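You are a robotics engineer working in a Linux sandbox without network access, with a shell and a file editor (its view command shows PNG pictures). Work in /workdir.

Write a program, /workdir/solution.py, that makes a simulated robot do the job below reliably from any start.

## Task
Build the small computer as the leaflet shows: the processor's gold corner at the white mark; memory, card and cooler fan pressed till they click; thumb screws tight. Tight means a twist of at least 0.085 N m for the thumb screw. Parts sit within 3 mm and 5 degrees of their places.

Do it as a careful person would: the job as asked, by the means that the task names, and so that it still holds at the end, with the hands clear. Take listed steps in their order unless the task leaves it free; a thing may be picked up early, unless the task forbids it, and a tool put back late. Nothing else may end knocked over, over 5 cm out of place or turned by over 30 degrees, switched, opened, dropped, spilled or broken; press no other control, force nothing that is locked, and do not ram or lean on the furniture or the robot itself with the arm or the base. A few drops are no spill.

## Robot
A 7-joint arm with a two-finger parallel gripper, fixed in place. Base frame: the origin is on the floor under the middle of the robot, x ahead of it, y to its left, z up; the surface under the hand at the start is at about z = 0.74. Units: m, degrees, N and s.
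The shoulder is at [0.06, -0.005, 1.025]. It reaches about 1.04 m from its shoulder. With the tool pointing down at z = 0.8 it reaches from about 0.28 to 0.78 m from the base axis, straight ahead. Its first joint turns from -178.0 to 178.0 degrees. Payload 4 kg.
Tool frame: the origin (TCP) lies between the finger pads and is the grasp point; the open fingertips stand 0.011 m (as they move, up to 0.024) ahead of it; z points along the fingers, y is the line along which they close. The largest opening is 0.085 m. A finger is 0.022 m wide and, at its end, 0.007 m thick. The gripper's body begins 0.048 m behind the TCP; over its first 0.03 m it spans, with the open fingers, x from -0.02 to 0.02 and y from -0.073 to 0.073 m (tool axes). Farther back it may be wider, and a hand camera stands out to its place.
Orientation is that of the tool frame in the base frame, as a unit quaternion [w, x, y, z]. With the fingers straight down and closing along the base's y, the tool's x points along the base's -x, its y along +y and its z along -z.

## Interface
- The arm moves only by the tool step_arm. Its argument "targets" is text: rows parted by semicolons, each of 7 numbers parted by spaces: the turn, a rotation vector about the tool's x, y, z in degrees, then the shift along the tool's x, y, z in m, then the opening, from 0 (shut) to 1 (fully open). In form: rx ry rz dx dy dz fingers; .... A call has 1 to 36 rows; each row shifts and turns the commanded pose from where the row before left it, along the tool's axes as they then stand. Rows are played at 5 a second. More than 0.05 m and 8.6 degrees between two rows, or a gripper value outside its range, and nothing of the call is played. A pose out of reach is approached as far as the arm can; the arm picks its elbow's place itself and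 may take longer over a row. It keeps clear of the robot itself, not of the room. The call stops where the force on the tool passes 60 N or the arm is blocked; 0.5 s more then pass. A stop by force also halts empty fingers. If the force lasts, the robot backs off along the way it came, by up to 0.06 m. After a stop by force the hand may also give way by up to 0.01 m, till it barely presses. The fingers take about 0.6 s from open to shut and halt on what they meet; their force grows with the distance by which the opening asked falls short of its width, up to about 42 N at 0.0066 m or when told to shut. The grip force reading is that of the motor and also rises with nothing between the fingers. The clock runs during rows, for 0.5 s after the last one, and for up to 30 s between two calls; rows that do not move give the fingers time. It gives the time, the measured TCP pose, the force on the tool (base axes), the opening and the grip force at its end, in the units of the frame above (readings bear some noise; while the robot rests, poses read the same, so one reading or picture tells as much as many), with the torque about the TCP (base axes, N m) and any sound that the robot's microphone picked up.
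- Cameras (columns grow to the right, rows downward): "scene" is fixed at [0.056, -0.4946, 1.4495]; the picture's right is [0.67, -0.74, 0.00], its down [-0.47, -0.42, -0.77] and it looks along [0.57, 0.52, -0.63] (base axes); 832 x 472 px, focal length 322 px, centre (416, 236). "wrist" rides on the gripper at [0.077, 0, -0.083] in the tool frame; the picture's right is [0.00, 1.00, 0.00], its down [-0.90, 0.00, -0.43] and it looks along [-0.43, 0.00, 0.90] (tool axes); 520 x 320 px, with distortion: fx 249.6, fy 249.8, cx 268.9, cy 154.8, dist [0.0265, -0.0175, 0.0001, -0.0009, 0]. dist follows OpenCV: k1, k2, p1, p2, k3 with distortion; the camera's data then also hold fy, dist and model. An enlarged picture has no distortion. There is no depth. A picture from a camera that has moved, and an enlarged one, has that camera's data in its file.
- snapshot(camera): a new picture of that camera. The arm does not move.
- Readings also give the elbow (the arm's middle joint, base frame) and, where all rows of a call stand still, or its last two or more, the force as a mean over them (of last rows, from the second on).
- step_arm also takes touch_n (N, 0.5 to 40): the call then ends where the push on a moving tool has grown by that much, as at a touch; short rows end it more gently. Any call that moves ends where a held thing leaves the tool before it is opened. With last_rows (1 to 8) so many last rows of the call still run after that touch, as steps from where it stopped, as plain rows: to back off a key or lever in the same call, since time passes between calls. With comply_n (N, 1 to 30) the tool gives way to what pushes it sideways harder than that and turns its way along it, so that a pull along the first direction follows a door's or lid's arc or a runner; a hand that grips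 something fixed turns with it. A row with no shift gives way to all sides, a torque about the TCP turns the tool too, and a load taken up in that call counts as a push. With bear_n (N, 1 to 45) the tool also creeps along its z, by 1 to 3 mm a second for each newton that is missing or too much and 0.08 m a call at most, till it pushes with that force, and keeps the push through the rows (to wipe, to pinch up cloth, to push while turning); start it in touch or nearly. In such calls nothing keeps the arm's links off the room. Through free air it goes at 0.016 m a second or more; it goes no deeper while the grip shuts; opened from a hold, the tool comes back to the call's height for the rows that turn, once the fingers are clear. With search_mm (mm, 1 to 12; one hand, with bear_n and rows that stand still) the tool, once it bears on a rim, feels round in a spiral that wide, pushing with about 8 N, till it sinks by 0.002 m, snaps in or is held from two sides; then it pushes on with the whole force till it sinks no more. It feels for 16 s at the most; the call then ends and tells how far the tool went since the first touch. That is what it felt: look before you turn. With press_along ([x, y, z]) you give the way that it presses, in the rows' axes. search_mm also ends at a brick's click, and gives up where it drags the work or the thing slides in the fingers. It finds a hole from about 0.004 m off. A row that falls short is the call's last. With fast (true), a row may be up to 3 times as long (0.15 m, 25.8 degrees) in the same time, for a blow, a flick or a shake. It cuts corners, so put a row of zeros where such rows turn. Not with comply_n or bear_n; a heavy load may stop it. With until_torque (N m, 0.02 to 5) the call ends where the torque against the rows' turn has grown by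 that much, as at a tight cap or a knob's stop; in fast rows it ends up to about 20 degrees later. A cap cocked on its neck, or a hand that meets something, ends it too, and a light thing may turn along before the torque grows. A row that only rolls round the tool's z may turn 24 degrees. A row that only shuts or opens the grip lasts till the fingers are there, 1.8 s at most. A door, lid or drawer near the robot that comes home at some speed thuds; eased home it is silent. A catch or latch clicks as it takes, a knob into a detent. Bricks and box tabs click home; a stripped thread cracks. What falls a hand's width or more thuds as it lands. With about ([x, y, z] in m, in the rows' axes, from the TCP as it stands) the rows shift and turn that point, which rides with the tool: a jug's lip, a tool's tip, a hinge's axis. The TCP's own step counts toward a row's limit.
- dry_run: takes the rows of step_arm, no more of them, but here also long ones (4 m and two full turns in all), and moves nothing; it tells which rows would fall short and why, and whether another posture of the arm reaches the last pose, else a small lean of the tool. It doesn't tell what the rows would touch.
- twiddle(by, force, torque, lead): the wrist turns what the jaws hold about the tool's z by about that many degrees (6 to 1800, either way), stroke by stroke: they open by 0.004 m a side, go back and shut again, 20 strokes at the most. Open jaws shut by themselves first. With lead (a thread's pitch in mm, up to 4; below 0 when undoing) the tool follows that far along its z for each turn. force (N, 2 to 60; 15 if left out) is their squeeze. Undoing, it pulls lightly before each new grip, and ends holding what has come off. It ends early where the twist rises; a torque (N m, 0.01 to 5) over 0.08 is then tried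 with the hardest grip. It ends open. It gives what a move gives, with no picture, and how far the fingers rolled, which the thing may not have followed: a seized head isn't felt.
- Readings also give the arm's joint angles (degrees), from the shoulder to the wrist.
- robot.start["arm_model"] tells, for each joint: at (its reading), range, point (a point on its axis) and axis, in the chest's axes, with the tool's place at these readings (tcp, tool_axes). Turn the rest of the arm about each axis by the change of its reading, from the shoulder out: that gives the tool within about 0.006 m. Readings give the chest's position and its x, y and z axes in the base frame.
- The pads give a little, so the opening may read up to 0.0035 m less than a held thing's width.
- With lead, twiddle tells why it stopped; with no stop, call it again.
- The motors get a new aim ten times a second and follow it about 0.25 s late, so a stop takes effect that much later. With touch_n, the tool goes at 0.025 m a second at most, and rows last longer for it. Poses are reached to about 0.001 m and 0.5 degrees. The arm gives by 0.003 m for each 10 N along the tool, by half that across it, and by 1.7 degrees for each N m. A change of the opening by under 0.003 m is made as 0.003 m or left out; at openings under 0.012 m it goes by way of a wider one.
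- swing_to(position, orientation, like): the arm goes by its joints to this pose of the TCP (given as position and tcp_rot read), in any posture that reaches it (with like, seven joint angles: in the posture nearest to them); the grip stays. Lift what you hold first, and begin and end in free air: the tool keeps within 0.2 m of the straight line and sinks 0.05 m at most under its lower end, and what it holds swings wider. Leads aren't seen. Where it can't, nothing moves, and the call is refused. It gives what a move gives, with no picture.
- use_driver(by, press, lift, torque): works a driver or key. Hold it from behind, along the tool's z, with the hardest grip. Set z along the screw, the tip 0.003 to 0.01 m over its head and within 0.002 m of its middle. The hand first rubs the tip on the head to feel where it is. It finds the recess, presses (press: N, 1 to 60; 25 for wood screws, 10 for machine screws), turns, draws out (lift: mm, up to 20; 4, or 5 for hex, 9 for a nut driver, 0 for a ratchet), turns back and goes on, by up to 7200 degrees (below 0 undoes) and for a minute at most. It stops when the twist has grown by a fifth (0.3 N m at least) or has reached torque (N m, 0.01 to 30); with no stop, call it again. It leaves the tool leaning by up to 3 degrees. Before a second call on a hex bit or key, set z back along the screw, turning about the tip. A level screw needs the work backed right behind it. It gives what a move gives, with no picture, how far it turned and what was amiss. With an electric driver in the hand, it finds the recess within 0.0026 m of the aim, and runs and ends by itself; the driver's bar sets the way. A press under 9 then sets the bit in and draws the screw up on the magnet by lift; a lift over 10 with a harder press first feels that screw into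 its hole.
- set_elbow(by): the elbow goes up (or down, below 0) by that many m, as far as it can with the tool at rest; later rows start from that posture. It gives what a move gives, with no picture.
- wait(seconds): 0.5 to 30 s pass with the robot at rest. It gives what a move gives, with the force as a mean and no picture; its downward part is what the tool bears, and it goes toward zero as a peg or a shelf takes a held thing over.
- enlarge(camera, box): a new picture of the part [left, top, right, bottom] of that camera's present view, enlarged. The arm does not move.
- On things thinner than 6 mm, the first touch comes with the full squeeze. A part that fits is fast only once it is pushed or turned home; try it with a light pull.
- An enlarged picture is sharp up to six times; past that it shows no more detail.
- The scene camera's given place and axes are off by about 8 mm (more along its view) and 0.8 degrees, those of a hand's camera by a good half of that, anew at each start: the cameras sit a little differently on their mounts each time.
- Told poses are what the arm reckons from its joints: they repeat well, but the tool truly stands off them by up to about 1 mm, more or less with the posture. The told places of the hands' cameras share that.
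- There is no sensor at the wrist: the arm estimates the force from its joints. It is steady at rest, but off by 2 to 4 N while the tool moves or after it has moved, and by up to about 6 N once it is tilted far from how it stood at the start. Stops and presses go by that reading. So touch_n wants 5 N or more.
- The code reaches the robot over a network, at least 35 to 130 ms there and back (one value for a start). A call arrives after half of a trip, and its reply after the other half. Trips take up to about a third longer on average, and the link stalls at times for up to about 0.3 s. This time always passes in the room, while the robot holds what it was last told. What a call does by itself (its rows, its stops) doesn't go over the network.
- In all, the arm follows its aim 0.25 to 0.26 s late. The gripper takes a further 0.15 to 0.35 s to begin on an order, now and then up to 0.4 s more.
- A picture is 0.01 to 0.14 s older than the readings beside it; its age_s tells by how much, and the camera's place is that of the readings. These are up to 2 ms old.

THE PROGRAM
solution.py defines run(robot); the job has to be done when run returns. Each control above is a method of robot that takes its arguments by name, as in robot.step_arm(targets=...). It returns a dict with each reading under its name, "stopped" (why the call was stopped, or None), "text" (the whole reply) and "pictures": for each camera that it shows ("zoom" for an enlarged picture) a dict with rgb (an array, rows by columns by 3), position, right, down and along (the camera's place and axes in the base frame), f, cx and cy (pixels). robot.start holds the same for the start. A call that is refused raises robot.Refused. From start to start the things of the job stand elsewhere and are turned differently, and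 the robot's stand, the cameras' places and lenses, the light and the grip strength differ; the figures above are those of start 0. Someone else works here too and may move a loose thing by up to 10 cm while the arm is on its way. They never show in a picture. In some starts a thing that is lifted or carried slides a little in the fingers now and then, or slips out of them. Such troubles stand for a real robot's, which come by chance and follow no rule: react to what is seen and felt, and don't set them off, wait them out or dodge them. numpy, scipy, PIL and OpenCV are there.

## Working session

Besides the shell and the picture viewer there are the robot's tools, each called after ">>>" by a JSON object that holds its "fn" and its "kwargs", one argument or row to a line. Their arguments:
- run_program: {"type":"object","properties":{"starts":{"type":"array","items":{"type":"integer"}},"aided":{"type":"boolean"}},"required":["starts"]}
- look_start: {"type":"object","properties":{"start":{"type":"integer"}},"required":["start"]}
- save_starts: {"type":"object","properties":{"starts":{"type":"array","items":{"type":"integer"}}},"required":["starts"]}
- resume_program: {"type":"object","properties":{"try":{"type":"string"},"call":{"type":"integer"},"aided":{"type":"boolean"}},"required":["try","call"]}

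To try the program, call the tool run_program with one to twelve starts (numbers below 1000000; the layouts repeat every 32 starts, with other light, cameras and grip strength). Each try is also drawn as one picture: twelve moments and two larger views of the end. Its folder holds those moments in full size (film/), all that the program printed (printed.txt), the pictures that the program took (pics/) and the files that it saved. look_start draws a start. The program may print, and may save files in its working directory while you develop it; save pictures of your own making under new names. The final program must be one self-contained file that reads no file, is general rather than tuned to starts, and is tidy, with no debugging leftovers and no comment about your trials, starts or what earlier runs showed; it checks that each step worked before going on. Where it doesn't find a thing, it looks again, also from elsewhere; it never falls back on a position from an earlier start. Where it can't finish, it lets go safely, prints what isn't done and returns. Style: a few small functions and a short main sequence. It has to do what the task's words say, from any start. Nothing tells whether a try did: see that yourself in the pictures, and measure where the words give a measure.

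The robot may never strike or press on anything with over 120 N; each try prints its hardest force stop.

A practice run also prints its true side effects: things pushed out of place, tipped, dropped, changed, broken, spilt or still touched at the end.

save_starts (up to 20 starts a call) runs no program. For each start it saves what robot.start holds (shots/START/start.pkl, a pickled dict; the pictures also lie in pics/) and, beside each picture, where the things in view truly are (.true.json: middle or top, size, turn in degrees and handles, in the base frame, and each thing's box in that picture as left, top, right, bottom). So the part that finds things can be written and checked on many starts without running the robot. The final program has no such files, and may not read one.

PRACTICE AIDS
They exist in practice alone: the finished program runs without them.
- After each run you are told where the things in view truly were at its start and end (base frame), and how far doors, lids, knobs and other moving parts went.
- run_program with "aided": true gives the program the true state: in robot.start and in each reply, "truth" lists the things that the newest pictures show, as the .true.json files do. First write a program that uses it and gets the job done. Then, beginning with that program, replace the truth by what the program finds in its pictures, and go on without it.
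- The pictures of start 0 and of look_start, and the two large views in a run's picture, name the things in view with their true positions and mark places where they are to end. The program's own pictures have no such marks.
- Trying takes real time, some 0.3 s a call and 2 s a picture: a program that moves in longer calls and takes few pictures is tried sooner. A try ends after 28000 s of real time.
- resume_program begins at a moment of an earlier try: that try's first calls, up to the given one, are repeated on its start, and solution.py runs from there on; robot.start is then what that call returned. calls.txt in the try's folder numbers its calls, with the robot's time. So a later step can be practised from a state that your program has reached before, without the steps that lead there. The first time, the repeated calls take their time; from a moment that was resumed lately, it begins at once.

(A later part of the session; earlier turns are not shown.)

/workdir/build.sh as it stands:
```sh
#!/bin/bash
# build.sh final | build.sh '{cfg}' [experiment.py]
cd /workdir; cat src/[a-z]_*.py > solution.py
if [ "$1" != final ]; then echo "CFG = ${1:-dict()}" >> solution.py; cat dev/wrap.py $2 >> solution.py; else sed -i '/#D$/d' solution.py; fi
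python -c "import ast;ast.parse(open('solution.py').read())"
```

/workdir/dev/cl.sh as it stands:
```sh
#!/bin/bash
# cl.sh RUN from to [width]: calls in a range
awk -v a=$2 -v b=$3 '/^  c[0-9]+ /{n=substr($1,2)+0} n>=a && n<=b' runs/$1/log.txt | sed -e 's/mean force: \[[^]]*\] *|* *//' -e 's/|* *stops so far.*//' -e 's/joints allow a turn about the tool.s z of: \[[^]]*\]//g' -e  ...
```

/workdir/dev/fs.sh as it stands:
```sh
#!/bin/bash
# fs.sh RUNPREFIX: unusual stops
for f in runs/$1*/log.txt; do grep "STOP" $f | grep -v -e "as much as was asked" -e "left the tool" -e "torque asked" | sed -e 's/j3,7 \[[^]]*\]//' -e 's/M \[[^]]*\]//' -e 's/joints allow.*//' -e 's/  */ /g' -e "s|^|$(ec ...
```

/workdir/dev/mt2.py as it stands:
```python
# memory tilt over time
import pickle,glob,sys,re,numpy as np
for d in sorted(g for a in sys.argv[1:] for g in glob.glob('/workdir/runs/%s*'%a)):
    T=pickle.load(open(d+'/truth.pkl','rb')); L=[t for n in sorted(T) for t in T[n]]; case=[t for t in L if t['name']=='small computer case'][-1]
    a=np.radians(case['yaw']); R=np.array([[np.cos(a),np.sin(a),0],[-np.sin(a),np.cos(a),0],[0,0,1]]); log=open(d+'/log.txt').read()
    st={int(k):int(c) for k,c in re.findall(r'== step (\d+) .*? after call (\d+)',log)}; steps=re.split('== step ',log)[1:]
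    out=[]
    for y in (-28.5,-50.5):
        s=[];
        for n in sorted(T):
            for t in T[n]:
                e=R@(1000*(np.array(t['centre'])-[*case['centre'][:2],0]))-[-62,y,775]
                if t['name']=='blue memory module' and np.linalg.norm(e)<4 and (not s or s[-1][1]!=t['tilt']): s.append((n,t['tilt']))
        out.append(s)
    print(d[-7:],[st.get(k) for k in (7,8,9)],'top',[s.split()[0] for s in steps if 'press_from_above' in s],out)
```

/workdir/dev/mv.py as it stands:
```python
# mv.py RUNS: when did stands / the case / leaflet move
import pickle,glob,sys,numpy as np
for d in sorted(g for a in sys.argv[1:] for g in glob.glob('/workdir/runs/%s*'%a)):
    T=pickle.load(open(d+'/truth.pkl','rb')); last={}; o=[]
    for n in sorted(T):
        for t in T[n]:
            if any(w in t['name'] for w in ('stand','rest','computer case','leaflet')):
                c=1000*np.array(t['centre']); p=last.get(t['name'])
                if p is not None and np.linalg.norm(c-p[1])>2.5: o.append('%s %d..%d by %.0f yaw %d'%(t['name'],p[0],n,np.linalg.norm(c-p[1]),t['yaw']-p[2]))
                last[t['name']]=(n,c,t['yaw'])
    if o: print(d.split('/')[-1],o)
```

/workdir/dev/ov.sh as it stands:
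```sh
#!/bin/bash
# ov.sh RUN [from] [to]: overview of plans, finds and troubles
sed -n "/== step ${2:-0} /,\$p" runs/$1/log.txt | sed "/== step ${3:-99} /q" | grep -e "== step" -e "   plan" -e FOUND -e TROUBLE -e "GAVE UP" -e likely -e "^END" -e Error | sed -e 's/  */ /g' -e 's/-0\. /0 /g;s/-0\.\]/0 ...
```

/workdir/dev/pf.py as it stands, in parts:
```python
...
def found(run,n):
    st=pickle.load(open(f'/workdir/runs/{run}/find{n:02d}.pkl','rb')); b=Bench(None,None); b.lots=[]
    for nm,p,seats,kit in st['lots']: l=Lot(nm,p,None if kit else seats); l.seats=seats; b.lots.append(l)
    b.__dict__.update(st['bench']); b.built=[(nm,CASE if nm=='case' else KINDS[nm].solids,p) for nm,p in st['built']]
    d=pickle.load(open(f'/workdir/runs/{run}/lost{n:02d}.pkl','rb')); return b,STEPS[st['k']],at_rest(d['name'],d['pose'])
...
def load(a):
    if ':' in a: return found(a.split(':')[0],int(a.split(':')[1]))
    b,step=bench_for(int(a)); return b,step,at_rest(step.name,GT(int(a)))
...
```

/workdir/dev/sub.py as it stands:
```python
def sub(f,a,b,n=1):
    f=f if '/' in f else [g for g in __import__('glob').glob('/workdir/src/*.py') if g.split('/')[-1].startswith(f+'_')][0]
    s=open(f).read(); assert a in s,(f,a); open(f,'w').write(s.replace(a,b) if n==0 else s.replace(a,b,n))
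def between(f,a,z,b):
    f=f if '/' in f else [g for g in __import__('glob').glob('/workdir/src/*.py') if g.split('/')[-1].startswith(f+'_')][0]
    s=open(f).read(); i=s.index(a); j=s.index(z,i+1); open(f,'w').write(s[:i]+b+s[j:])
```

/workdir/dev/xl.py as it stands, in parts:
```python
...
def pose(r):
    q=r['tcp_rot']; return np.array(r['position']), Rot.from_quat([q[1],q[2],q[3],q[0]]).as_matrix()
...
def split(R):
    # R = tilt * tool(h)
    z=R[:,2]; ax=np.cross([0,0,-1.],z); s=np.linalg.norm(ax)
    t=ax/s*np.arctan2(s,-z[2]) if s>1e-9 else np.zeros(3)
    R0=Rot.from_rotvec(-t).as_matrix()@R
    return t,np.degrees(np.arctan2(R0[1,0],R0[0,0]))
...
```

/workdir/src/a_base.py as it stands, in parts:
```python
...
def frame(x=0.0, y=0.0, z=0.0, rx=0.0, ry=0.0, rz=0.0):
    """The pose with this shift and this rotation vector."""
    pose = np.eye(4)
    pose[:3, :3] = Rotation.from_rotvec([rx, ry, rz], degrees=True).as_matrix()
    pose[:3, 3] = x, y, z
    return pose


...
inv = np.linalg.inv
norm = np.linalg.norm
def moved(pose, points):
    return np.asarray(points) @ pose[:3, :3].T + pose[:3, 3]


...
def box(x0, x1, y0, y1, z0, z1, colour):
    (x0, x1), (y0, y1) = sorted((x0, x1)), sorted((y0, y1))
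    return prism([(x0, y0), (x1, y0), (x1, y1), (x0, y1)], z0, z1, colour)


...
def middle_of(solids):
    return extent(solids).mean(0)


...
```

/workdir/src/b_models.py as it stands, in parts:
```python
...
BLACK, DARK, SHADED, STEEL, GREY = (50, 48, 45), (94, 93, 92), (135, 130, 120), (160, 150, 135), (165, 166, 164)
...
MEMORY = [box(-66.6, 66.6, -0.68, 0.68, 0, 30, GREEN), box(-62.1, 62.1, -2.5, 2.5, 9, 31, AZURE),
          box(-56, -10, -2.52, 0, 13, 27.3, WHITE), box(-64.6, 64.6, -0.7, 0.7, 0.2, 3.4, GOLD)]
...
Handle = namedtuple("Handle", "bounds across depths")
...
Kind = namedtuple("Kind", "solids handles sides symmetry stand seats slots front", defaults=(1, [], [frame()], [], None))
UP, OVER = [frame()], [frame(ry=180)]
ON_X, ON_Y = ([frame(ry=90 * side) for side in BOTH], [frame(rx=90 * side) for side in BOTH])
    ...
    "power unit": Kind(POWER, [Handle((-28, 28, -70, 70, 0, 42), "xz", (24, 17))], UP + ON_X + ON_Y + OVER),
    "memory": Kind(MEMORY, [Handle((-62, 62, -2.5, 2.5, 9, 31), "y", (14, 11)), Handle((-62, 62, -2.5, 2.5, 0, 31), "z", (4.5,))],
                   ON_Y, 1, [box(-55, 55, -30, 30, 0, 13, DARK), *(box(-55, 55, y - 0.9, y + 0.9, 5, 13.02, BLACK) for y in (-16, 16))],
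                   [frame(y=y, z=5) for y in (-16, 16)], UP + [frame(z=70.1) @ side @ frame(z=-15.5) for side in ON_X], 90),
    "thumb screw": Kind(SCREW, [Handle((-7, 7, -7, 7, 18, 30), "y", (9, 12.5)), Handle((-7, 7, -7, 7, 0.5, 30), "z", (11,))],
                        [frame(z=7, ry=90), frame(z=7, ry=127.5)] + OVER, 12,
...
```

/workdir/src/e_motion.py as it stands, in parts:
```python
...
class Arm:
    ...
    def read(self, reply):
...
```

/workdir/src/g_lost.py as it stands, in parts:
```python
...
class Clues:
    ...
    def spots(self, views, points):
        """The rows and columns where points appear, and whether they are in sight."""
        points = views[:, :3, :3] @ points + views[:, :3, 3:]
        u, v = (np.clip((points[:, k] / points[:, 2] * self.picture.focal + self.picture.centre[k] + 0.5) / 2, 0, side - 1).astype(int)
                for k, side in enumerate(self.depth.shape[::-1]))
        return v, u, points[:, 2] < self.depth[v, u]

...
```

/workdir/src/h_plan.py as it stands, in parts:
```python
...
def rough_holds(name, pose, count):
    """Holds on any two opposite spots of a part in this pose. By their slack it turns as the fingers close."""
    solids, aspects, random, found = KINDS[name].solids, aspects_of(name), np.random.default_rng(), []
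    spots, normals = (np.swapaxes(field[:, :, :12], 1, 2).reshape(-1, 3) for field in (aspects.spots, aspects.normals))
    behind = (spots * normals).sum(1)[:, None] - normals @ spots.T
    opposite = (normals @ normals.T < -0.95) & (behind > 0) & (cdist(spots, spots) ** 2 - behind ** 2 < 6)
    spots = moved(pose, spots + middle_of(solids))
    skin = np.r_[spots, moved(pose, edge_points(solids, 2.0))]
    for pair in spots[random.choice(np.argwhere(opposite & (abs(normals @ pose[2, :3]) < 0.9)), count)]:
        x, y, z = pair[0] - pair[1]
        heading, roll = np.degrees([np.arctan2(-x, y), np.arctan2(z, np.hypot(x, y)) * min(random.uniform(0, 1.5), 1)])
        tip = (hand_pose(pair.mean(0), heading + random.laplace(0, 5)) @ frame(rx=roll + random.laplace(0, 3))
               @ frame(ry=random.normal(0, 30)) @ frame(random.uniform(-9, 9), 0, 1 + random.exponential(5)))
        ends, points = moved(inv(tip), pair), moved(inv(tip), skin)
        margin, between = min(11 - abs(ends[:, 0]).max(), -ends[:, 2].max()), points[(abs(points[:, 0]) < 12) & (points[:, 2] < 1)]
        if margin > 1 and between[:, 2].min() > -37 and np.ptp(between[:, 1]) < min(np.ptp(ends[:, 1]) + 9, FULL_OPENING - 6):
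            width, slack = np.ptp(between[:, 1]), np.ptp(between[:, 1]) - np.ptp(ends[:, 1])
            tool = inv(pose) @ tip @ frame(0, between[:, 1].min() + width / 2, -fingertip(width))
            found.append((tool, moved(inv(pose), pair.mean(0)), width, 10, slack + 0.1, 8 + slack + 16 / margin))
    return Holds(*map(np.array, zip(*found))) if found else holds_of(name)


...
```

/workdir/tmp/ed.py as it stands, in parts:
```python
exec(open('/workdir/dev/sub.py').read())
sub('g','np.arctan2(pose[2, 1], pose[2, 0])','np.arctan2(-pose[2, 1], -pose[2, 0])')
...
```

```bash
cd /workdir && python - <<'E'
exec(open('/workdir/dev/sub.py').read())
between('b','    "memory": Kind(','    "thumb screw": Kind','''    "memory": Kind(MEMORY, [Handle((-62, 62, -2.5, 2.5, 9, 31), "y", (14, 11)), Handle((-62, 62, -0.68, 0.68, 0, 9), "y", (8,)),
                            Handle((-62, 62, -2.5, 2.5, 0, 31), "z", (4.5,))], ON_Y, 1,
                   [box(-55, 55, -30, 30, 0, 13, DARK), *(box(-55, 55, y - 0.9, y + 0.9, 5, 13.02, BLACK) for y in (-16, 16))],
                   [frame(y=y, z=5) for y in (-16, 16)], UP + [frame(z=70.6, ry=3) @ side @ frame(z=-15.5) for side in ON_X], 90),
''')
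sub('h','''    spots = moved(pose, spots + middle_of(solids))
''','''    spots, normals = moved(pose, spots + middle_of(solids)), normals @ pose[:3, :3].T
''')
sub('h','''    for pair in spots[random.choice(np.argwhere(opposite & (abs(normals @ pose[2, :3]) < 0.9)), count)]:
''','''    picks = random.choice(np.argwhere(opposite & (abs(normals[:, 2]) < 0.9)), count)
    for pair, normal in zip(spots[picks], normals[picks[:, 0]]):
''')
sub('h','''            found.append((tool, moved(inv(pose), pair.mean(0)), width, 10, slack + 0.1, 8 + slack + 16 / margin))''',
'''            cost = 8 + slack + 16 / margin + 100 * (1 - (normal @ tip[:3, 1]) ** 2)
            found.append((tool, moved(inv(pose), pair.mean(0)), width, 10, slack + 0.1, cost))''')
E
cat dev/pf.py | cut -c1-200 | head -12; OMP_NUM_THREADS=1 timeout 300 python dev/pf.py 036_start32:1 2>&1 | cut -c1-300 | head
```

```text
# planner on a found part of a run: pf.py RUN:N ...
src=open('/workdir/dev/pl.py').read(); exec(src[:src.rindex('def one')])
def found(run,n):
    st=pickle.load(open(f'/workdir/runs/{run}/find{n:02d}.pkl','rb')); b=Bench(None,None); b.lots=[]
    for nm,p,seats,kit in st['lots']: l=Lot(nm,p,None if kit else seats); l.seats=seats; b.lots.append(l)
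    b.__dict__.update(st['bench']); b.built=[(nm,CASE if nm=='case' else KINDS[nm].solids,p) for nm,p in st['built']]
    d=pickle.load(open(f'/workdir/runs/{run}/lost{n:02d}.pkl','rb')); return b,STEPS[st['k']],at_rest(d['name'],d['pose'])
def why(b,step,P):
    name=step.name; g=frame(*P[:2,3],TABLE_Z); lot=Lot(name,g,[inv(g)@P]); b.lots.insert(0,lot); seat=lot.seats[0]; solids=obstacles(b,lot,seat)
    targets,onward,strains=onward_costs(b,step,lot,seat,0)
    spots=[(t._replace(place=raised(t.place,10)),c) for t,c in zip(targets,onward) if on_table(t)]
    for kind,H in (('plain',holds_of(name)),('rough',rough_holds(name,P,60000))):
036_start32:1 memory: c45 stand w1 d8 45>48 +x | c19 GOAL w5 d11 50>38 5s
```

```bash
cd /workdir; grep "^CASES" dev/pl3.py | cut -c200-500; OMP_NUM_THREADS=1 timeout 3000 python dev/pl3.py sink cooler mem2 psu cage fan0 fan1 drv0 2>&1 | cut -c1-300 | head -12
```

```text
X[0]),'cage':(10,ON_X[0]),'fan0':(12,ON_Y[0]),'fan1':(12,ON_Y[1]),'drv0':(13,ON_X[0]),'drv1':(14,ON_X[1])}
sink    0:3 1:2 2:3 3:2 4:2 5:3 6:3 7:3 8:3 9:2 10:2 11:2 12:2 13:3 14:3 15:2 16:2 17:2 18:2 19:2
cooler  0:2 1:2 2:2 3:2 4:2 5:2 6:2 7:2 8:2 9:2 10:2 11:2 12:2 13:2 14:2 15:2 16:2 17:2 18:2 19:2
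mem2    0:2 1:2 2:2 3:2 4:2 5:2 6:2 7:2 8:2 9:2 10:2 11:2 12:2 13:2 14:2 15:2 16:2 17:2 18:2 19:2
psu     0:2 1:2 2:2 3:2 4:2 5:2 6:2 7:2 8:2 9:2 10:2 11:2 12:2 13:2 14:2 15:2 16:2 17:2 18:2 19:2
cage    0:2 1:2 2:2 3:2 4:2 5:2 6:2 7:2 8:2 9:2 10:2 11:3 12:2 13:2 14:2 15:2 16:2 17:2 18:2 19:2
fan0    0:2 1:2 2:2 3:2 4:2 5:2 6:1 7:1 8:1 9:2 10:2 11:2 12:1 13:2 14:2 15:2 16:1 17:2 18:2 19:2
fan1    0:1 1:1 2:1 3:2 4:2 5:2 6:2 7:2 8:2 9:1 10:2 11:3 12:2 13:2 14:2 15:2 16:2 17:1 18:1 19:2
drv0    0:2 1:2 2:2 3:2 4:2 5:2 6:2 7:2 8:2 9:2 10:2 11:2 12:2 13:2 14:2 15:2 16:2 17:2 18:2 19:2
```

```bash
cd /workdir && ./build.sh 'dict(skip=(2,), count=11, drop=(5,6,7,8,9,10), seed=2)' dev/e8.py
```

```text
(no output)
```

>>> {"fn": "run_program", "kwargs": {
  "starts": [44,45,46,47,48,49,50,51],
  "aided": true
}}

```text
start 44: the program ran to its end; ended at 2712 s after 1058 calls; force stops 0; side effects: none; picture: runs/037_start44/film.png
truly, at the start (base frame, m): small mainboard middle [0.289, 0.697, 0.768], turned -47.0 degrees; new processor middle [0.227, 0.378, 0.756], turned -29.0 degrees; small heatsink middle [0.185, 0.51, 0.757], turned -164.0 degrees; slim power unit middle [0.631, 0.336, 0.761], turned -41.0 degrees; twin drive cage middle [0.633, 0.19, 0.763], turned -26.0 degrees; small hard drive middle [0.703, 0.147, 0.78], turned -52.0 degrees; small hard drive middle [0.724, 0.12, 0.78], turned -52.0 degrees; white case fan middle [0.82, 0.263, 0.77], turned 167.0 degrees; thumb screw middle [0.297, 0.327, 0.763], turned -36.0 degrees; thumb screw middle [0.331, 0.302, 0.763], turned -36.0 degrees; thumb screw middle [0.365, 0.278, 0.763], turned -36.0 degrees; cooler fan middle [0.06, 0.564, 0.747], turned 78.0 degrees; blue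 memory module middle [0.481, 0.114, 0.76], turned -32.0 degrees; blue memory module middle [0.498, 0.141, 0.76], turned -32.0 degrees; network card middle [0.391, 0.212, 0.769], turned -61.0 degrees; card stand middle [0.393, 0.221, 0.746], turned 29.0 degrees
truly, at the end (base frame, m): small mainboard middle [0.392, 0.498, 0.77], turned -45.0 degrees; small heatsink middle [0.414, 0.502, 0.782], turned -45.0 degrees; slim power unit middle [0.534, 0.373, 0.769], turned -45.0 degrees; twin drive cage middle [0.486, 0.421, 0.779], turned -45.0 degrees; small hard drive middle [0.703, 0.147, 0.78], turned -52.0 degrees; small hard drive middle [0.724, 0.12, 0.78], turned -52.0 degrees; white case fan middle [0.82, 0.263, 0.77], turned 167.0 degrees; thumb screw middle [0.283, 0.498, 0.769], turned 144.0 degrees; thumb screw middle [0.331, 0.302, 0.763], turned -36.0 degrees; thumb screw middle [0.365, 0.278, 0.763], turned -36.0 degrees; cooler fan middle [0.414, 0.502, 0.801], turned 135.0 degrees; blue memory module middle [0.371, 0.322, 0.742], turned -43.0 degrees; blue memory module middle [0.495, 0.142, 0.815], turned -98.0 degrees; network card middle [0.375, 0.569, 0.784], turned -45.0 degrees; small computer case middle [0.433, 0.443, 0.775], turned -45.0 degrees; screw stand middle [0.331, 0.302, 0.748], turned -36.0 degrees
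gave up 7 memory
gave up 8 memory

start 45: the program ran to its end; ended at 2125 s after 980 calls; force stops 1, the hardest at 94 N; side effects: none; picture: runs/037_start45/film.png
truly, at the start (base frame, m): small mainboard middle [0.566, 0.285, 0.768], turned -114.0 degrees; new processor middle [0.372, 0.139, 0.756], turned -100.0 degrees; small heatsink middle [0.3, 0.216, 0.757], turned -178.0 degrees; slim power unit middle [0.51, -0.263, 0.761], turned 87.0 degrees; twin drive cage middle [0.453, -0.435, 0.763], turned 125.0 degrees; small hard drive middle [0.636, -0.341, 0.78], turned -66.0 degrees; small hard drive middle [0.65, -0.372, 0.78], turned -66.0 degrees; white case fan middle [0.792, -0.393, 0.77], turned -72.0 degrees; thumb screw middle [0.331, 0.013, 0.763], turned -105.0 degrees; thumb screw middle [0.32, -0.028, 0.763], turned -105.0 degrees; thumb screw middle [0.309, -0.068, 0.763], turned -105.0 degrees; cooler fan middle [0.384, 0.353, 0.747], turned -75.0 degrees; blue memory module middle [0.365, -0.29, 0.76], turned -102.0 degrees; blue memory module middle [0.396, -0.297, 0.76], turned -102.0 degrees; network card middle [0.34, -0.145, 0.769], turned -85.0 degrees; processor rest middle [0.372, 0.139, 0.747], turned -100.0 degrees
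truly, at the end (base frame, m): small mainboard middle [0.529, 0.025, 0.77], turned -90.0 degrees; small heatsink middle [0.547, 0.011, 0.782], turned -90.0 degrees; slim power unit middle [0.542, -0.164, 0.769], turned -90.0 degrees; twin drive cage middle [0.541, -0.096, 0.779], turned -90.0 degrees; small hard drive middle [0.636, -0.341, 0.78], turned -66.0 degrees; small hard drive middle [0.65, -0.372, 0.78], turned -66.0 degrees; white case fan middle [0.792, -0.393, 0.77], turned -72.0 degrees; thumb screw middle [0.331, 0.013, 0.763], turned -105.0 degrees; thumb screw middle [0.32, -0.028, 0.763], turned -105.0 degrees; thumb screw middle [0.452, 0.102, 0.769], turned 82.0 degrees; cooler fan middle [0.547, 0.011, 0.801], turned -90.0 degrees; blue memory module middle [0.469, 0.019, 0.776], turned -90.0 degrees; blue memory module middle [0.491, 0.019, 0.776], turned -90.0 degrees; network card middle [0.567, 0.087, 0.784], turned -90.0 degrees; small computer case middle [0.519, -0.043, 0.775], turned -90.0 degrees; card stand middle [0.345, -0.136, 0.746], turned 5.0 degrees

start 46: the program ran to its end; ended at 2111 s after 939 calls; force stops 0; side effects: none; picture: runs/037_start46/film.png
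truly, at the start (base frame, m): small mainboard middle [0.176, 0.659, 0.768], turned -79.0 degrees; new processor middle [0.209, 0.377, 0.756], turned -80.0 degrees; small heatsink middle [0.046, 0.534, 0.757], turned -43.0 degrees; slim power unit middle [0.594, 0.259, 0.761], turned -71.0 degrees; twin drive cage middle [0.78, 0.087, 0.763], turned 153.0 degrees; small hard drive middle [0.607, 0.07, 0.78], turned -49.0 degrees; small hard drive middle [0.63, 0.044, 0.78], turned -49.0 degrees; white case fan middle [0.513, -0.005, 0.77], turned 89.0 degrees; thumb screw middle [0.253, 0.278, 0.763], turned -26.0 degrees; thumb screw middle [0.291, 0.26, 0.763], turned -26.0 degrees; thumb screw middle [0.329, 0.242, 0.763], turned -26.0 degrees; cooler fan middle [0.128, 0.429, 0.747], turned 20.0 degrees; blue memory module middle [0.492, 0.12, 0.76], turned -49.0 degrees; blue memory module middle [0.516, 0.141, 0.76], turned -49.0 degrees; network card middle [0.358, 0.177, 0.769], turned -46.0 degrees; processor rest middle [0.209, 0.377, 0.747], turned -80.0 degrees
truly, at the end (base frame, m): small mainboard middle [0.356, 0.462, 0.77], turned -45.0 degrees; small heatsink middle [0.378, 0.465, 0.782], turned -45.0 degrees; slim power unit middle [0.498, 0.338, 0.769], turned -45.0 degrees; twin drive cage middle [0.45, 0.386, 0.779], turned -45.0 degrees; small hard drive middle [0.607, 0.07, 0.78], turned -49.0 degrees; small hard drive middle [0.63, 0.044, 0.78], turned -49.0 degrees; white case fan middle [0.513, -0.005, 0.77], turned 90.0 degrees; thumb screw middle [0.247, 0.462, 0.769], turned 143.0 degrees; thumb screw middle [0.291, 0.26, 0.763], turned -26.0 degrees; thumb screw middle [0.329, 0.242, 0.763], turned -26.0 degrees; cooler fan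 middle [0.378, 0.465, 0.801], turned 45.0 degrees; blue memory module middle [0.333, 0.431, 0.776], turned -45.0 degrees; blue memory module middle [0.317, 0.416, 0.776], turned -45.0 degrees; network card middle [0.339, 0.533, 0.784], turned -45.0 degrees; small computer case middle [0.398, 0.407, 0.775], turned -45.0 degrees; screw stand middle [0.291, 0.26, 0.748], turned -26.0 degrees

start 47: the program ran to its end; ended at 2435 s after 1032 calls; force stops 0; side effects: none; picture: runs/037_start47/film.png
truly, at the start (base frame, m): small mainboard middle [0.177, 0.602, 0.768], turned -33.0 degrees; new processor middle [0.177, 0.384, 0.756], turned -19.0 degrees; small heatsink middle [0.033, 0.502, 0.757], turned 60.0 degrees; slim power unit middle [0.549, 0.271, 0.761], turned 132.0 degrees; twin drive cage middle [0.61, 0.207, 0.763], turned 150.0 degrees; small hard drive middle [0.685, 0.156, 0.78], turned -25.0 degrees; small hard drive middle [0.715, 0.142, 0.78], turned -25.0 degrees; white case fan middle [0.618, 0.066, 0.77], turned -108.0 degrees; thumb screw middle [0.205, 0.294, 0.763], turned -44.0 degrees; thumb screw middle [0.235, 0.265, 0.763], turned -44.0 degrees; cooler fan middle [-0.016, 0.635, 0.747], turned -70.0 degrees; blue memory module middle [0.498, 0.104, 0.76], turned -52.0 degrees; blue memory module middle [0.523, 0.123, 0.76], turned -52.0 degrees; network card middle [0.344, 0.197, 0.769], turned -14.0 degrees; memory stand middle [0.511, 0.114, 0.746], turned -52.0 degrees; drive stand middle [0.7, 0.149, 0.751], turned 65.0 degrees
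truly, at the end (base frame, m): small mainboard middle [0.356, 0.462, 0.77], turned -45.0 degrees; small heatsink middle [0.379, 0.465, 0.782], turned 135.0 degrees; slim power unit middle [0.499, 0.338, 0.769], turned -45.0 degrees; twin drive cage middle [0.451, 0.385, 0.779], turned -45.0 degrees; small hard drive middle [0.685, 0.156, 0.78], turned -25.0 degrees; small hard drive middle [0.715, 0.142, 0.78], turned -25.0 degrees; white case fan middle [0.618, 0.066, 0.77], turned -108.0 degrees; thumb screw middle [0.205, 0.294, 0.763], turned -44.0 degrees; thumb screw middle [0.235, 0.265, 0.763], turned -44.0 degrees; thumb screw middle [0.247, 0.462, 0.769], turned 111.0 degrees; cooler fan middle [0.379, 0.465, 0.801], turned 135.0 degrees; blue memory module middle [0.333, 0.431, 0.776], turned -45.0 degrees; blue memory module middle [0.318, 0.415, 0.776], turned -45.0 degrees; network card middle [0.412, 0.255, 0.759], turned 45.0 degrees; small computer case middle [0.398, 0.407, 0.775], turned -45.0 degrees; card stand middle [0.338, 0.204, 0.746], turned 76.0 degrees
gave up 6 card

start 48: the program ran to its end; ended at 2185 s after 1010 calls; force stops 1, the hardest at 83 N; side effects: none; picture: runs/037_start48/film.png
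truly, at the start (base frame, m): small mainboard middle [0.252, 0.663, 0.768], turned -40.0 degrees; new processor middle [0.233, 0.362, 0.756], turned -50.0 degrees; small heatsink middle [0.188, 0.493, 0.757], turned 157.0 degrees; slim power unit middle [0.701, 0.283, 0.761], turned -41.0 degrees; twin drive cage middle [0.651, 0.049, 0.763], turned 131.0 degrees; small hard drive middle [0.829, 0.25, 0.78], turned -56.0 degrees; small hard drive middle [0.848, 0.222, 0.78], turned -56.0 degrees; white case fan middle [0.824, 0.086, 0.77], turned -113.0 degrees; thumb screw middle [0.304, 0.327, 0.763], turned -63.0 degrees; thumb screw middle [0.323, 0.29, 0.763], turned -63.0 degrees; thumb screw middle [0.343, 0.252, 0.763], turned -63.0 degrees; cooler fan middle [0.055, 0.578, 0.747], turned 21.0 degrees; blue memory module middle [0.584, 0.151, 0.76], turned -23.0 degrees; blue memory module middle [0.597, 0.18, 0.76], turned -23.0 degrees; network card middle [0.429, 0.182, 0.769], turned -65.0 degrees; card stand middle [0.431, 0.191, 0.746], turned 25.0 degrees
truly, at the end (base frame, m): small mainboard middle [0.426, 0.462, 0.77], turned -45.0 degrees; small heatsink middle [0.448, 0.465, 0.782], turned 135.0 degrees; slim power unit middle [0.569, 0.338, 0.769], turned -45.0 degrees; twin drive cage middle [0.52, 0.386, 0.779], turned -45.0 degrees; small hard drive middle [0.829, 0.25, 0.78], turned -56.0 degrees; small hard drive middle [0.848, 0.222, 0.78], turned -56.0 degrees; white case fan middle [0.824, 0.086, 0.77], turned -113.0 degrees; thumb screw middle [0.304, 0.327, 0.763], turned -62.0 degrees; thumb screw middle [0.323, 0.289, 0.763], turned -62.0 degrees; thumb screw middle [0.318, 0.463, 0.769], turned 145.0 degrees; cooler fan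 middle [0.448, 0.465, 0.801], turned -135.0 degrees; blue memory module middle [0.404, 0.432, 0.776], turned -45.0 degrees; blue memory module middle [0.388, 0.416, 0.776], turned -45.0 degrees; network card middle [0.409, 0.533, 0.784], turned -45.0 degrees; small computer case middle [0.468, 0.407, 0.775], turned -45.0 degrees; card stand middle [0.431, 0.189, 0.746], turned 25.0 degrees

start 49: the program ran to its end; ended at 2751 s after 1100 calls; force stops 0; side effects: none; picture: runs/037_start49/film.png
truly, at the start (base frame, m): small mainboard middle [0.279, 0.68, 0.768], turned -50.0 degrees; new processor middle [0.257, 0.346, 0.756], turned -19.0 degrees; small heatsink middle [0.141, 0.52, 0.757], turned 67.0 degrees; slim power unit middle [0.753, -0.01, 0.761], turned 151.0 degrees; twin drive cage middle [0.664, 0.249, 0.763], turned 73.0 degrees; small hard drive middle [0.74, 0.169, 0.78], turned -48.0 degrees; small hard drive middle [0.763, 0.144, 0.78], turned -48.0 degrees; white case fan middle [0.698, 0.046, 0.77], turned 39.0 degrees; cooler fan middle [0.011, 0.595, 0.747], turned -19.0 degrees; blue memory module middle [0.569, 0.131, 0.76], turned -26.0 degrees; blue memory module middle [0.583, 0.16, 0.76], turned -26.0 degrees; network card middle [0.42, 0.172, 0.769], turned -62.0 degrees; memory stand middle [0.576, 0.145, 0.746], turned -26.0 degrees; card stand middle [0.422, 0.181, 0.746], turned 28.0 degrees; drive stand middle [0.751, 0.157, 0.751], turned 42.0 degrees
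truly, at the end (base frame, m): small mainboard middle [0.427, 0.462, 0.77], turned -45.0 degrees; small heatsink middle [0.45, 0.465, 0.782], turned 135.0 degrees; slim power unit middle [0.571, 0.338, 0.769], turned -45.0 degrees; twin drive cage middle [0.522, 0.385, 0.779], turned -45.0 degrees; small hard drive middle [0.74, 0.169, 0.78], turned -48.0 degrees; small hard drive middle [0.763, 0.144, 0.78], turned -48.0 degrees; white case fan middle [0.698, 0.046, 0.77], turned 39.0 degrees; thumb screw middle [0.351, 0.336, 0.763], turned -45.0 degrees; thumb screw middle [0.318, 0.462, 0.769], turned 141.0 degrees; thumb screw middle [0.41, 0.276, 0.763], turned -45.0 degrees; cooler fan middle [0.45, 0.465, 0.801], turned 45.0 degrees; blue memory module middle [0.405, 0.431, 0.776], turned -45.0 degrees; blue memory module middle [0.389, 0.415, 0.775], turned -44.0 degrees; network card middle [0.545, 0.193, 0.745], turned -114.0 degrees; small computer case middle [0.469, 0.407, 0.775], turned -45.0 degrees; screw stand middle [0.381, 0.306, 0.748], turned -45.0 degrees
gave up 6 card

start 50: the program ran to its end; ended at 2096 s after 936 calls; force stops 0; side effects: none; picture: runs/037_start50/film.png
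truly, at the start (base frame, m): small mainboard middle [0.215, 0.641, 0.768], turned -18.0 degrees; new processor middle [0.197, 0.319, 0.756], turned -38.0 degrees; small heatsink middle [0.091, 0.486, 0.757], turned 123.0 degrees; slim power unit middle [0.58, 0.29, 0.761], turned -42.0 degrees; twin drive cage middle [0.675, -0.02, 0.763], turned 47.0 degrees; small hard drive middle [0.729, 0.162, 0.78], turned -24.0 degrees; small hard drive middle [0.76, 0.148, 0.78], turned -24.0 degrees; white case fan middle [0.407, 0.088, 0.77], turned -151.0 degrees; thumb screw middle [0.294, 0.305, 0.763], turned -64.0 degrees; thumb screw middle [0.313, 0.267, 0.763], turned -64.0 degrees; thumb screw middle [0.331, 0.23, 0.763], turned -64.0 degrees; cooler fan middle [-0.017, 0.583, 0.747], turned 67.0 degrees; blue memory module middle [0.498, 0.128, 0.76], turned -33.0 degrees; blue memory module middle [0.516, 0.155, 0.76], turned -33.0 degrees; network card middle [0.369, 0.166, 0.769], turned -36.0 degrees; processor rest middle [0.197, 0.319, 0.747], turned -38.0 degrees
truly, at the end (base frame, m): small mainboard middle [0.356, 0.462, 0.77], turned -45.0 degrees; small heatsink middle [0.378, 0.465, 0.782], turned 135.0 degrees; slim power unit middle [0.499, 0.337, 0.769], turned -45.0 degrees; twin drive cage middle [0.45, 0.385, 0.779], turned -45.0 degrees; small hard drive middle [0.729, 0.162, 0.78], turned -24.0 degrees; small hard drive middle [0.76, 0.148, 0.78], turned -24.0 degrees; white case fan middle [0.407, 0.088, 0.77], turned -151.0 degrees; thumb screw middle [0.294, 0.305, 0.763], turned -64.0 degrees; thumb screw middle [0.313, 0.267, 0.763], turned -64.0 degrees; thumb screw middle [0.247, 0.462, 0.769], turned 146.0 degrees; cooler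 fan middle [0.378, 0.465, 0.801], turned 135.0 degrees; blue memory module middle [0.334, 0.431, 0.776], turned -45.0 degrees; blue memory module middle [0.318, 0.415, 0.776], turned -45.0 degrees; network card middle [0.339, 0.532, 0.784], turned -45.0 degrees; small computer case middle [0.397, 0.407, 0.775], turned -45.0 degrees; screw stand middle [0.313, 0.267, 0.748], turned -64.0 degrees

start 51: the program ran to its end; ended at 6675 s after 2397 calls; force stops 1, the hardest at 60 N; side effects: scrap tray was pushed out of place; picture: runs/037_start51/film.png
truly, at the start (base frame, m): small mainboard middle [0.252, 0.613, 0.768], turned -51.0 degrees; new processor middle [0.242, 0.338, 0.756], turned -42.0 degrees; small heatsink middle [0.198, 0.45, 0.757], turned -51.0 degrees; slim power unit middle [0.681, 0.297, 0.761], turned -60.0 degrees; twin drive cage middle [0.858, 0.268, 0.763], turned 156.0 degrees; small hard drive middle [0.687, 0.09, 0.78], turned -46.0 degrees; small hard drive middle [0.711, 0.066, 0.78], turned -46.0 degrees; white case fan middle [0.897, 0.086, 0.77], turned -49.0 degrees; thumb screw middle [0.321, 0.282, 0.763], turned -49.0 degrees; thumb screw middle [0.348, 0.25, 0.763], turned -49.0 degrees; thumb screw middle [0.376, 0.219, 0.763], turned -49.0 degrees; cooler fan middle [0.073, 0.55, 0.747], turned 120.0 degrees; blue memory module middle [0.599, 0.166, 0.76], turned -52.0 degrees; blue memory module middle [0.624, 0.186, 0.76], turned -52.0 degrees; network card middle [0.456, 0.139, 0.769], turned -34.0 degrees; card stand middle [0.453, 0.148, 0.746], turned 56.0 degrees
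truly, at the end (base frame, m): small mainboard middle [0.427, 0.462, 0.77], turned -45.0 degrees; small heatsink middle [0.449, 0.465, 0.782], turned -45.0 degrees; twin drive cage middle [0.061, 0.619, 0.763], turned -180.0 degrees; small hard drive middle [0.687, 0.09, 0.78], turned -46.0 degrees; small hard drive middle [0.711, 0.066, 0.78], turned -46.0 degrees; white case fan middle [0.897, 0.086, 0.77], turned -49.0 degrees; thumb screw middle [0.318, 0.463, 0.769], turned 138.0 degrees; cooler fan middle [0.449, 0.465, 0.801], turned 135.0 degrees; blue memory module middle [0.405, 0.431, 0.776], turned -45.0 degrees; blue memory module middle [0.389, 0.416, 0.775], turned -45.0 degrees; network card middle [0.41, 0.533, 0.784], turned -45.0 degrees; drive stand middle [0.699, 0.078, 0.751], turned 44.0 degrees; memory stand middle [0.61, 0.175, 0.746], turned -51.0 degrees
gave up 9 power unit
gave up 10 cage
```

```bash
cd /workdir; dev/fs.sh 037 190 | grep -v "it sank" | head -12; dev/ov.sh 037_start44 7 9 150 | grep -v likely | head -40
```

```text
45 c714 1518s shift<press<press_from_above 7 [492. 19.2 815.3] F [-1.7, -0.7, 0.6] w 0.0 g 39.2 STOP stopped in row 5: the force on the tool passed its limit at 94 N (the readings are from a
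48 c880 1886s shift<press<press_from_above 7 [387.7 413.8 814.4] F [0.2, -2.2, 3.7] w 0.0 g 35.4 STOP stopped in row 4: the force on the tool passed its limit at 83 N (the readings are from 
51 c499 1046s shift<press<press_from_above 7 [404.3 429. 815.2] F [0.6, -1.6, 0.8] w 0.0 g 34.4 STOP stopped in row 4: the force on the tool passed its limit at 60 N (the readings are from a
== step 7 memory after call 415 cpu 192
 plan mainboard hold [0 0 41.95] [0 0 -1] lean 0 0 [5 14 0 17] cost 5 cpu 0.5
TROUBLE Slippedpractice call 427
 FOUND 5 memory [42 -129 -6] up [0 -1 -0.01] m 0.8 true off [0.3 -0.7 -0.2] tilt 90 90 yaw -43.0 -43
TROUBLE Troublethere is no way to take hold of it call 450
 FOUND 6 memory [42 -129 -5] up [0 -1 0.02] m 0.81 true off [0.3 -0.9 -0.5] tilt 90 89 yaw -43.0 -43
TROUBLE Troublethere is no way to take hold of it call 473
 FOUND 7 memory [42 -129 -6] up [0 -1 -0.01] m 0.84 true off [0.3 -0.8 0.1] tilt 90 91 yaw -43.0 -43
TROUBLE Troublethere is no way to take hold of it call 496
 FOUND 8 memory [42 -129 -6] up [0 -1 -0.01] m 0.8 true off [0.4 -0.7 0.1] tilt 90 91 yaw -43.0 -43
TROUBLE Troublethere is no way to take hold of it call 522
 FOUND 9 memory [42 -129 -6] up [0 -1 -0.01] m 0.81 true off [0.2 -0.8 0.1] tilt 90 91 yaw -43.0 -43
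TROUBLE Troublethere is no way to take hold of it call 545
 FOUND 10 memory [42 -129 -6] up [0 -1 -0.01] m 0.84 true off [0.4 -0.8 0.1] tilt 90 91 yaw -43.0 -43
TROUBLE Troublethere is no way to take hold of it call 568
 FOUND 11 memory [42 -129 -6] up [0 -1 -0.01] m 0.83 true off [0.3 -0.7 -0.1] tilt 90 91 yaw -43.0 -43
TROUBLE Troublethere is no way to take hold of it call 591
 FOUND 12 memory [42 -129 -6] up [0 -1 -0.01] m 0.84 true off [0.3 -0.8 0.1] tilt 90 91 yaw -43.0 -43
TROUBLE Troublethere is no way to take hold of it call 617
 FOUND 13 memory [42 -129 -6] up [0 -1 -0.01] m 0.82 true off [0.2 -0.9 0.1] tilt 90 91 yaw -43.0 -43
TROUBLE Troublethere is no way to take hold of it call 640
GAVE UP 7 TroubleTroublethere is no way to take hold of it
== step 8 memory after call 643 cpu 509
 plan mainboard hold [0 0 41.95] [0 0 -1] lean 0 0 [5 14 0 17] cost 5 cpu 0.2
TROUBLE Slippedpractice call 654
 FOUND 14 memory [255 -146 1] up [0 -0.87 -0.49] m 0.72 true off [0.1 -0.7 0.7] tilt 119 119 yaw -32.0 -32
 plan TABLE [0 -1 0] hold [-38.57 -23.28 12.51] [0.59 0.8 0.11] lean 41 37 [31.2 10 0.33 36.2 ] cost 98 cpu 1.8
 FOUND 15 memory [-301 -119 -6] up [0 -1 0.01] m 0.78 true off [-0.2 -0.4 0.2] tilt 90 90 yaw -7.0 -7
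 plan STAND [1  0  0.1] hold [9.21 -21.14 15.5 ] [-0.71 0.71 0 ] lean 45 45 [31 4.5 0 43 ] cost 61 cpu 1.9
 FOUND 16 memory [42 -129 -6] up [0 -1 -0.01] m 0.81 true off [0.3 -0.9 -0.5] tilt 90 91 yaw -43.0 -43
TROUBLE Troublethere is no way to take hold of it call 752
 FOUND 17 memory [42 -129 -6] up [0 -1 0.01] m 0.85 true off [0.4 -0.8 0 ] tilt 90 90 yaw -43.0 -43
TROUBLE Troublethere is no way to take hold of it call 775
 FOUND 18 memory [42 -129 -6] up [0 -1 -0.02] m 0.83 true off [0.4 -0.8 -0.2] tilt 90 91 yaw -43.0 -43
TROUBLE Troublethere is no way to take hold of it call 798
 FOUND 19 memory [42 -129 -6] up [0 -1 0] m 0.87 true off [0.4 -0.9 -0.1] tilt 90 90 yaw -43.0 -43
TROUBLE Troublethere is no way to take hold of it call 821
 FOUND 20 memory [42 -129 -6] up [0 -1 -0.02] m 0.81 true off [0.4 -0.7 0 ] tilt 90 91 yaw -43.0 -43
TROUBLE Troublethere is no way to take hold of it call 844
 FOUND 21 memory [42 -129 -7] up [0 -1 -0.01] m 0.83 true off [0.5 -0.8 0.6] tilt 90 90 yaw -43.0 -43
```

```bash
cd /workdir && u() { grep -v likely | sed 's/true off.*//;s/cpu.*//' | awk '{k=$1 $4 $5 $6; if($1=="TROUBLE")k=$2 $3 $4 $5; if($1!="plan" && (k==p1||k==p2)){n++}else print; p2=p1;p1=k}'; }; dev/ov.sh 037_start47 6 7 150 | u | head -12; dev/ov.sh 037_start49 6 7 150 | u | head -14; dev/ov.sh 037_start51 9 11 150 | u | grep -v "^ FOUND [2-9][0-9]" | head -24; python - <<'E'
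import cv2,numpy as np,re
def r(s,step,j=0):
    t=open('/workdir/runs/037_start%d/log.txt'%s).read().split('== step %d '%step)[1]; k=int(re.findall(r'FOUND (\d+)',t)[j]); return cv2.imread('/workdir/runs/037_start%d/found%02d.jpg'%(s,k))[:,:520]
cv2.imwrite('/workdir/tmp/a.png',np.vstack([np.hstack([r(44,7),r(47,6,2)]),np.hstack([r(49,6,3),r(51,9)])]))
E
```

```text
== step 6 card after call 274 
 plan mainboard hold [0 0 57.84] [0 0 -1] lean 2 0 [1.5 15 0 13.5] cost 5 
TROUBLE Slippedpractice call 287
 FOUND 3 card [115 -84 12] up [-0.99 0.13 -0.03] m 0.64 
 plan STAND [0 1 0] hold [-4.4 53.67 19.5 ] [0.87 -0.5 0 ] lean 23 60 [15 11 0 27] cost 88 
TROUBLE Troublethe fingers did not close on it call 317
 FOUND 4 card [114 -89 12] up [-0.99 0.13 -0.04] m 0.67 
 plan STAND [0 1 0] hold [-4.4 53.67 19.5 ] [0.87 -0.5 0 ] lean 23 60 [15 11 0 27] cost 88 
TROUBLE Troublethe fingers did not close on it call 346
 FOUND 5 card [113 -95 15] up [-0.94 -0.32 0.1 ] m 0.56 
 plan TABLE [-1 0 0] hold [-16.2 34 19.5] [1 0 0] lean 20 0 [15 8 0 27] cost 114 
TROUBLE Troubleit does not come up as it should call 382
== step 6 card after call 225 
 plan mainboard hold [0 0 57.84] [0 0 -1] lean 2 0 [1.5 15 0 13.5] cost 5 
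TROUBLE Slippedpractice call 236
 FOUND 2 card [195 -98 4] up [-0.75 0 -0.66] m 0.65 
 plan TABLE [-1 0 0] hold [-16.03 34 19.5 ] [1 0 0] lean 41 0 [20 8 0 25] cost 116 
TROUBLE Troublethe fingers did not close on it call 269
 FOUND 3 card [195 -101 -1] up [-0.86 0 -0.5 ] m 0.68 
 plan TABLE [-1 0 0] hold [-16.03 34 19.5 ] [1 0 0] lean 30 0 [20 8 0 25] cost 118 
TROUBLE Troublethe fingers did not close on it call 299
 FOUND 4 card [203 -105 -1] up [-0.86 -0.01 -0.51] m 0.72 
 plan TABLE [-1 0 0] hold [-16.03 34 19.5 ] [1 0 0] lean 30 0 [20 8 0 32] cost 114 
TROUBLE Troublethe fingers did not close on it call 330
 FOUND 5 card [212 -104 -1] up [-0.86 0 -0.5 ] m 0.69 
 plan TABLE [-1 0 0] hold [-17.57 24.51 -8.73] [0.76 -0.07 0.65] lean 11 41 [9.49 10 7.11 13 ] cost 200 
== step 9 power unit after call 657 
 plan case hold [0 0 38.17] [0 0 -1] lean 0 0 [56 24 0 68] cost 4 
TROUBLE Slippedpractice call 673
 FOUND 8 power unit [-14 120 75] up [0.54 -0.84 -0.02] m 0.36 
 FOUND 9 power unit [66 120 60] up [-0.59 0.81 0.07] m 0.39 
TROUBLE Troubleit was not found call 768
 FOUND 10 power unit [-21 121 115] up [0.28 -0.96 -0.02] m 0.52 
 FOUND 11 power unit [70 117 79] up [-0.16 0.99 -0.02] m 0.47 
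 FOUND 12 power unit [405 160 70] up [0.16 0.98 -0.09] m 0.31 
TROUBLE Troubleit was not found call 872
 FOUND 13 power unit [76 120 73] up [-0.49 0.87 -0.03] m 0.4 
 FOUND 14 power unit [409 157 62] up [0.07 1 -0.02] m 0.31 
TROUBLE Troubleit was not found call 967
 FOUND 15 power unit [21 120 70] up [0.45 0.89 0.01] m 0.37 
 FOUND 16 power unit [58 120 73] up [-0.12 0.99 -0.01] m 0.18 
 FOUND 17 power unit [405 166 69] up [0.19 0.98 -0.01] m 0.29 
TROUBLE Troubleit was not found call 1071
 FOUND 18 power unit [-186 0 34] up [0.92 0.09 -0.38] m 0.19 
 FOUND 19 power unit [53 120 66] up [0.29 -0.96 -0.02] m 0.33 
TROUBLE Troubleit was not found call 1181
TROUBLE Troubleit was not found call 1276
TROUBLE Troubleit was not found call 1371
TROUBLE Troubleit was not found call 1555
GAVE UP 9 TroubleTroubleit was not found
```

View /workdir/tmp/a.png

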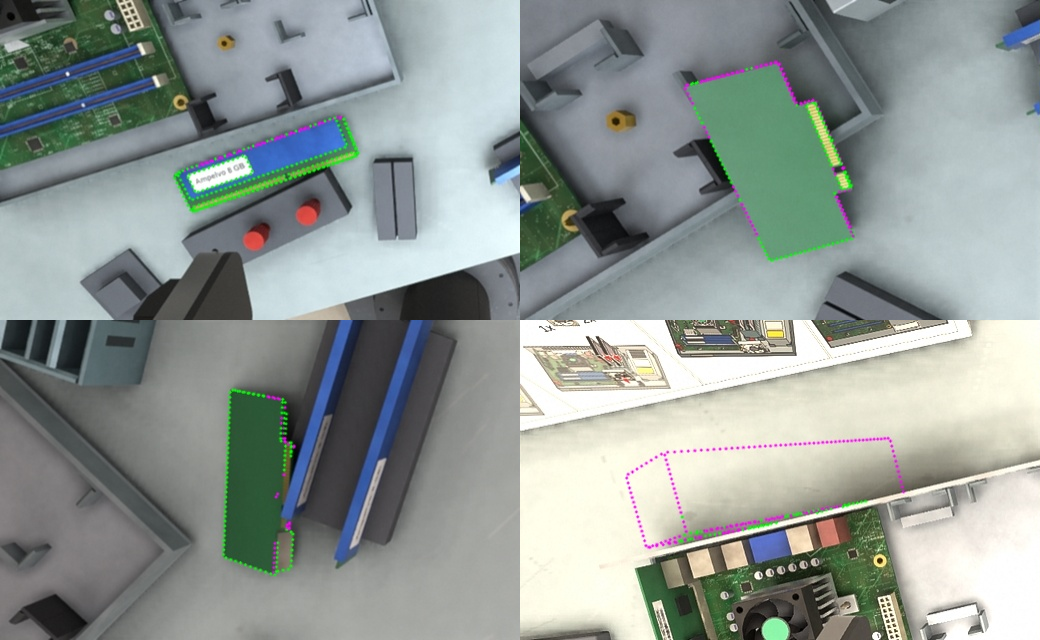

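```bash
cd /workdir
python - <<'E'
import pickle,numpy as np
T=pickle.load(open('/workdir/runs/037_start51/truth.pkl','rb')); last={}
print(sorted({t['name'] for n in T for t in T[n]}))
for n in sorted(T):
    for t in T[n]:
        if any(w in t['name'] for w in ('power','tray','cage')):
            c=np.array(t['centre']); p=last.get(t['name'])
            if p is None or np.linalg.norm(c-p)>.05: print(n,t['name'],t['centre'],t['yaw'],t['tilt'],t['size'] if p is None else ''); last[t['name']]=c
E
dev/cl.sh 037_start51 672 676 150 | head; dev/ov.sh 037_start51 10 11 150 | grep -v likely | sed 's/cpu.*//' | head -14
```

```text
['blue memory module', 'board rest', 'card stand', 'cooler fan', 'drive stand', 'leaflet', 'memory stand', 'network card', 'new processor', 'processor rest', 'screw stand', 'slim power unit', 'small computer case', 'small hard drive', 'small heatsink', 'small mainboard', 'thumb screw', 'twin drive cage', 'white case fan']
1 slim power unit [0.681, 0.297, 0.761] -60.0 0 [0.056, 0.14, 0.042]
1 twin drive cage [0.858, 0.268, 0.763] 156.0 0 [0.042, 0.141, 0.046]
672 slim power unit [0.621, 0.283, 0.862] -56.0 0 
673 slim power unit [1.754, -1.139, 0.778] 115.0 157 
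674 slim power unit [1.802, -1.268, 0.761] 151.0 180 
1568 twin drive cage [0.057, 0.619, 0.884] -90.0 0 
1569 twin drive cage [0.058, 0.619, 0.781] -90.0 0 
1598 twin drive cage [0.164, 0.567, 0.863] -80.0 2 
1599 twin drive cage [0.213, 0.479, 0.761] 112.0 90 
1631 twin drive cage [0.058, 0.62, 0.83] 91.0 90 
1664 twin drive cage [0.522, 0.385, 0.809] 135.0 179 
1668 twin drive cage [0.057, 0.619, 0.784] -180.0 180 
 c672 1433s insert 6 [620.6 282.3 878.2] F [0.0 -2.2 -6.1] w 56.1 g 42.6 
 c673 1435s insert 6 [568.7 335.5 847.8] F [0.1 -0.3 -0.5] w 70.3 g 0.1 | heard: thud 
 dropped at row 6 of 12
TROUBLE Slipped('practice') call 673
 c674 1436s grip<let_go 3 [568.7 335.5 847.8] F [0.1 -0.3 -0.5] w 75.6 g 0.0 
 c675 1438s shift<let_go 7 [569.1 336. 873.6] F [1.5 -1.8 -1.2] w 75.6 g 0.1 
 c676 1440s shift<let_go 5 [569.2 335.8 903.9] F [0.1 -2.1 -0.6] w 75.6 g 0.1 
== step 10 cage after call 1558 
 plan TABLE [0 0 1] hold [0 -4.2 47.22] [0 -0.61 -0.79] lean 37 37 [42 22 0 54] cost 27 
 FOUND 28 cage [-439 -140 15] up [0 0 1] m 0.76 true off [-1.1 0.1 -0.1] tilt 0 0 yaw -90.0 -90
 plan case hold [0 -20 46.71] [0 0 -1] lean 0 0 [42 22 0 54] cost 4 
TROUBLE Slippedpractice call 1599
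 FOUND 29 cage [-231 -130 13] up [-1 0 -0.01] m 0.75 true off [-0.7 0.2 -0.3] tilt 90 91 yaw 112.0 108
 plan TABLE [0 -1 0] hold [-20.77 -25.65 23 ] [0.71 0.71 0 ] lean 45 45 [46 22 0 58] cost 52 
 FOUND 30 cage [-440 -140 63] up [0 -1 0] m 0.49 true off [-0.9 0.9 -1.2] tilt 90 90 yaw 91.0 -90
 plan case hold [0 -26.1 46.21] [0 0.71 -0.71] lean 45 45 [42 22 0 54] cost 13 
TROUBLE Troubleit does not sit in the hand as it should call 1671
 FOUND 31 cage [-464 -119 15] up [0.99 0.01 -0.15] m 0.25 true off [1.2 -32.3 0.4] tilt 180 99 yaw -180.0 5
 FOUND 32 cage [-438 -139 16] up [-0.99 -0.01 0.16] m 0.24 true off [-2.4 0.7 -0.9] tilt 180 81 yaw -180.0 -2
 FOUND 33 cage [-55 -40 37] up [-0.24 0.05 0.97] m 0.36 true off [-343.5 201.8 -22 ] tilt 180 14 yaw -180.0 51
TROUBLE Troubleit was not found call 1775
```

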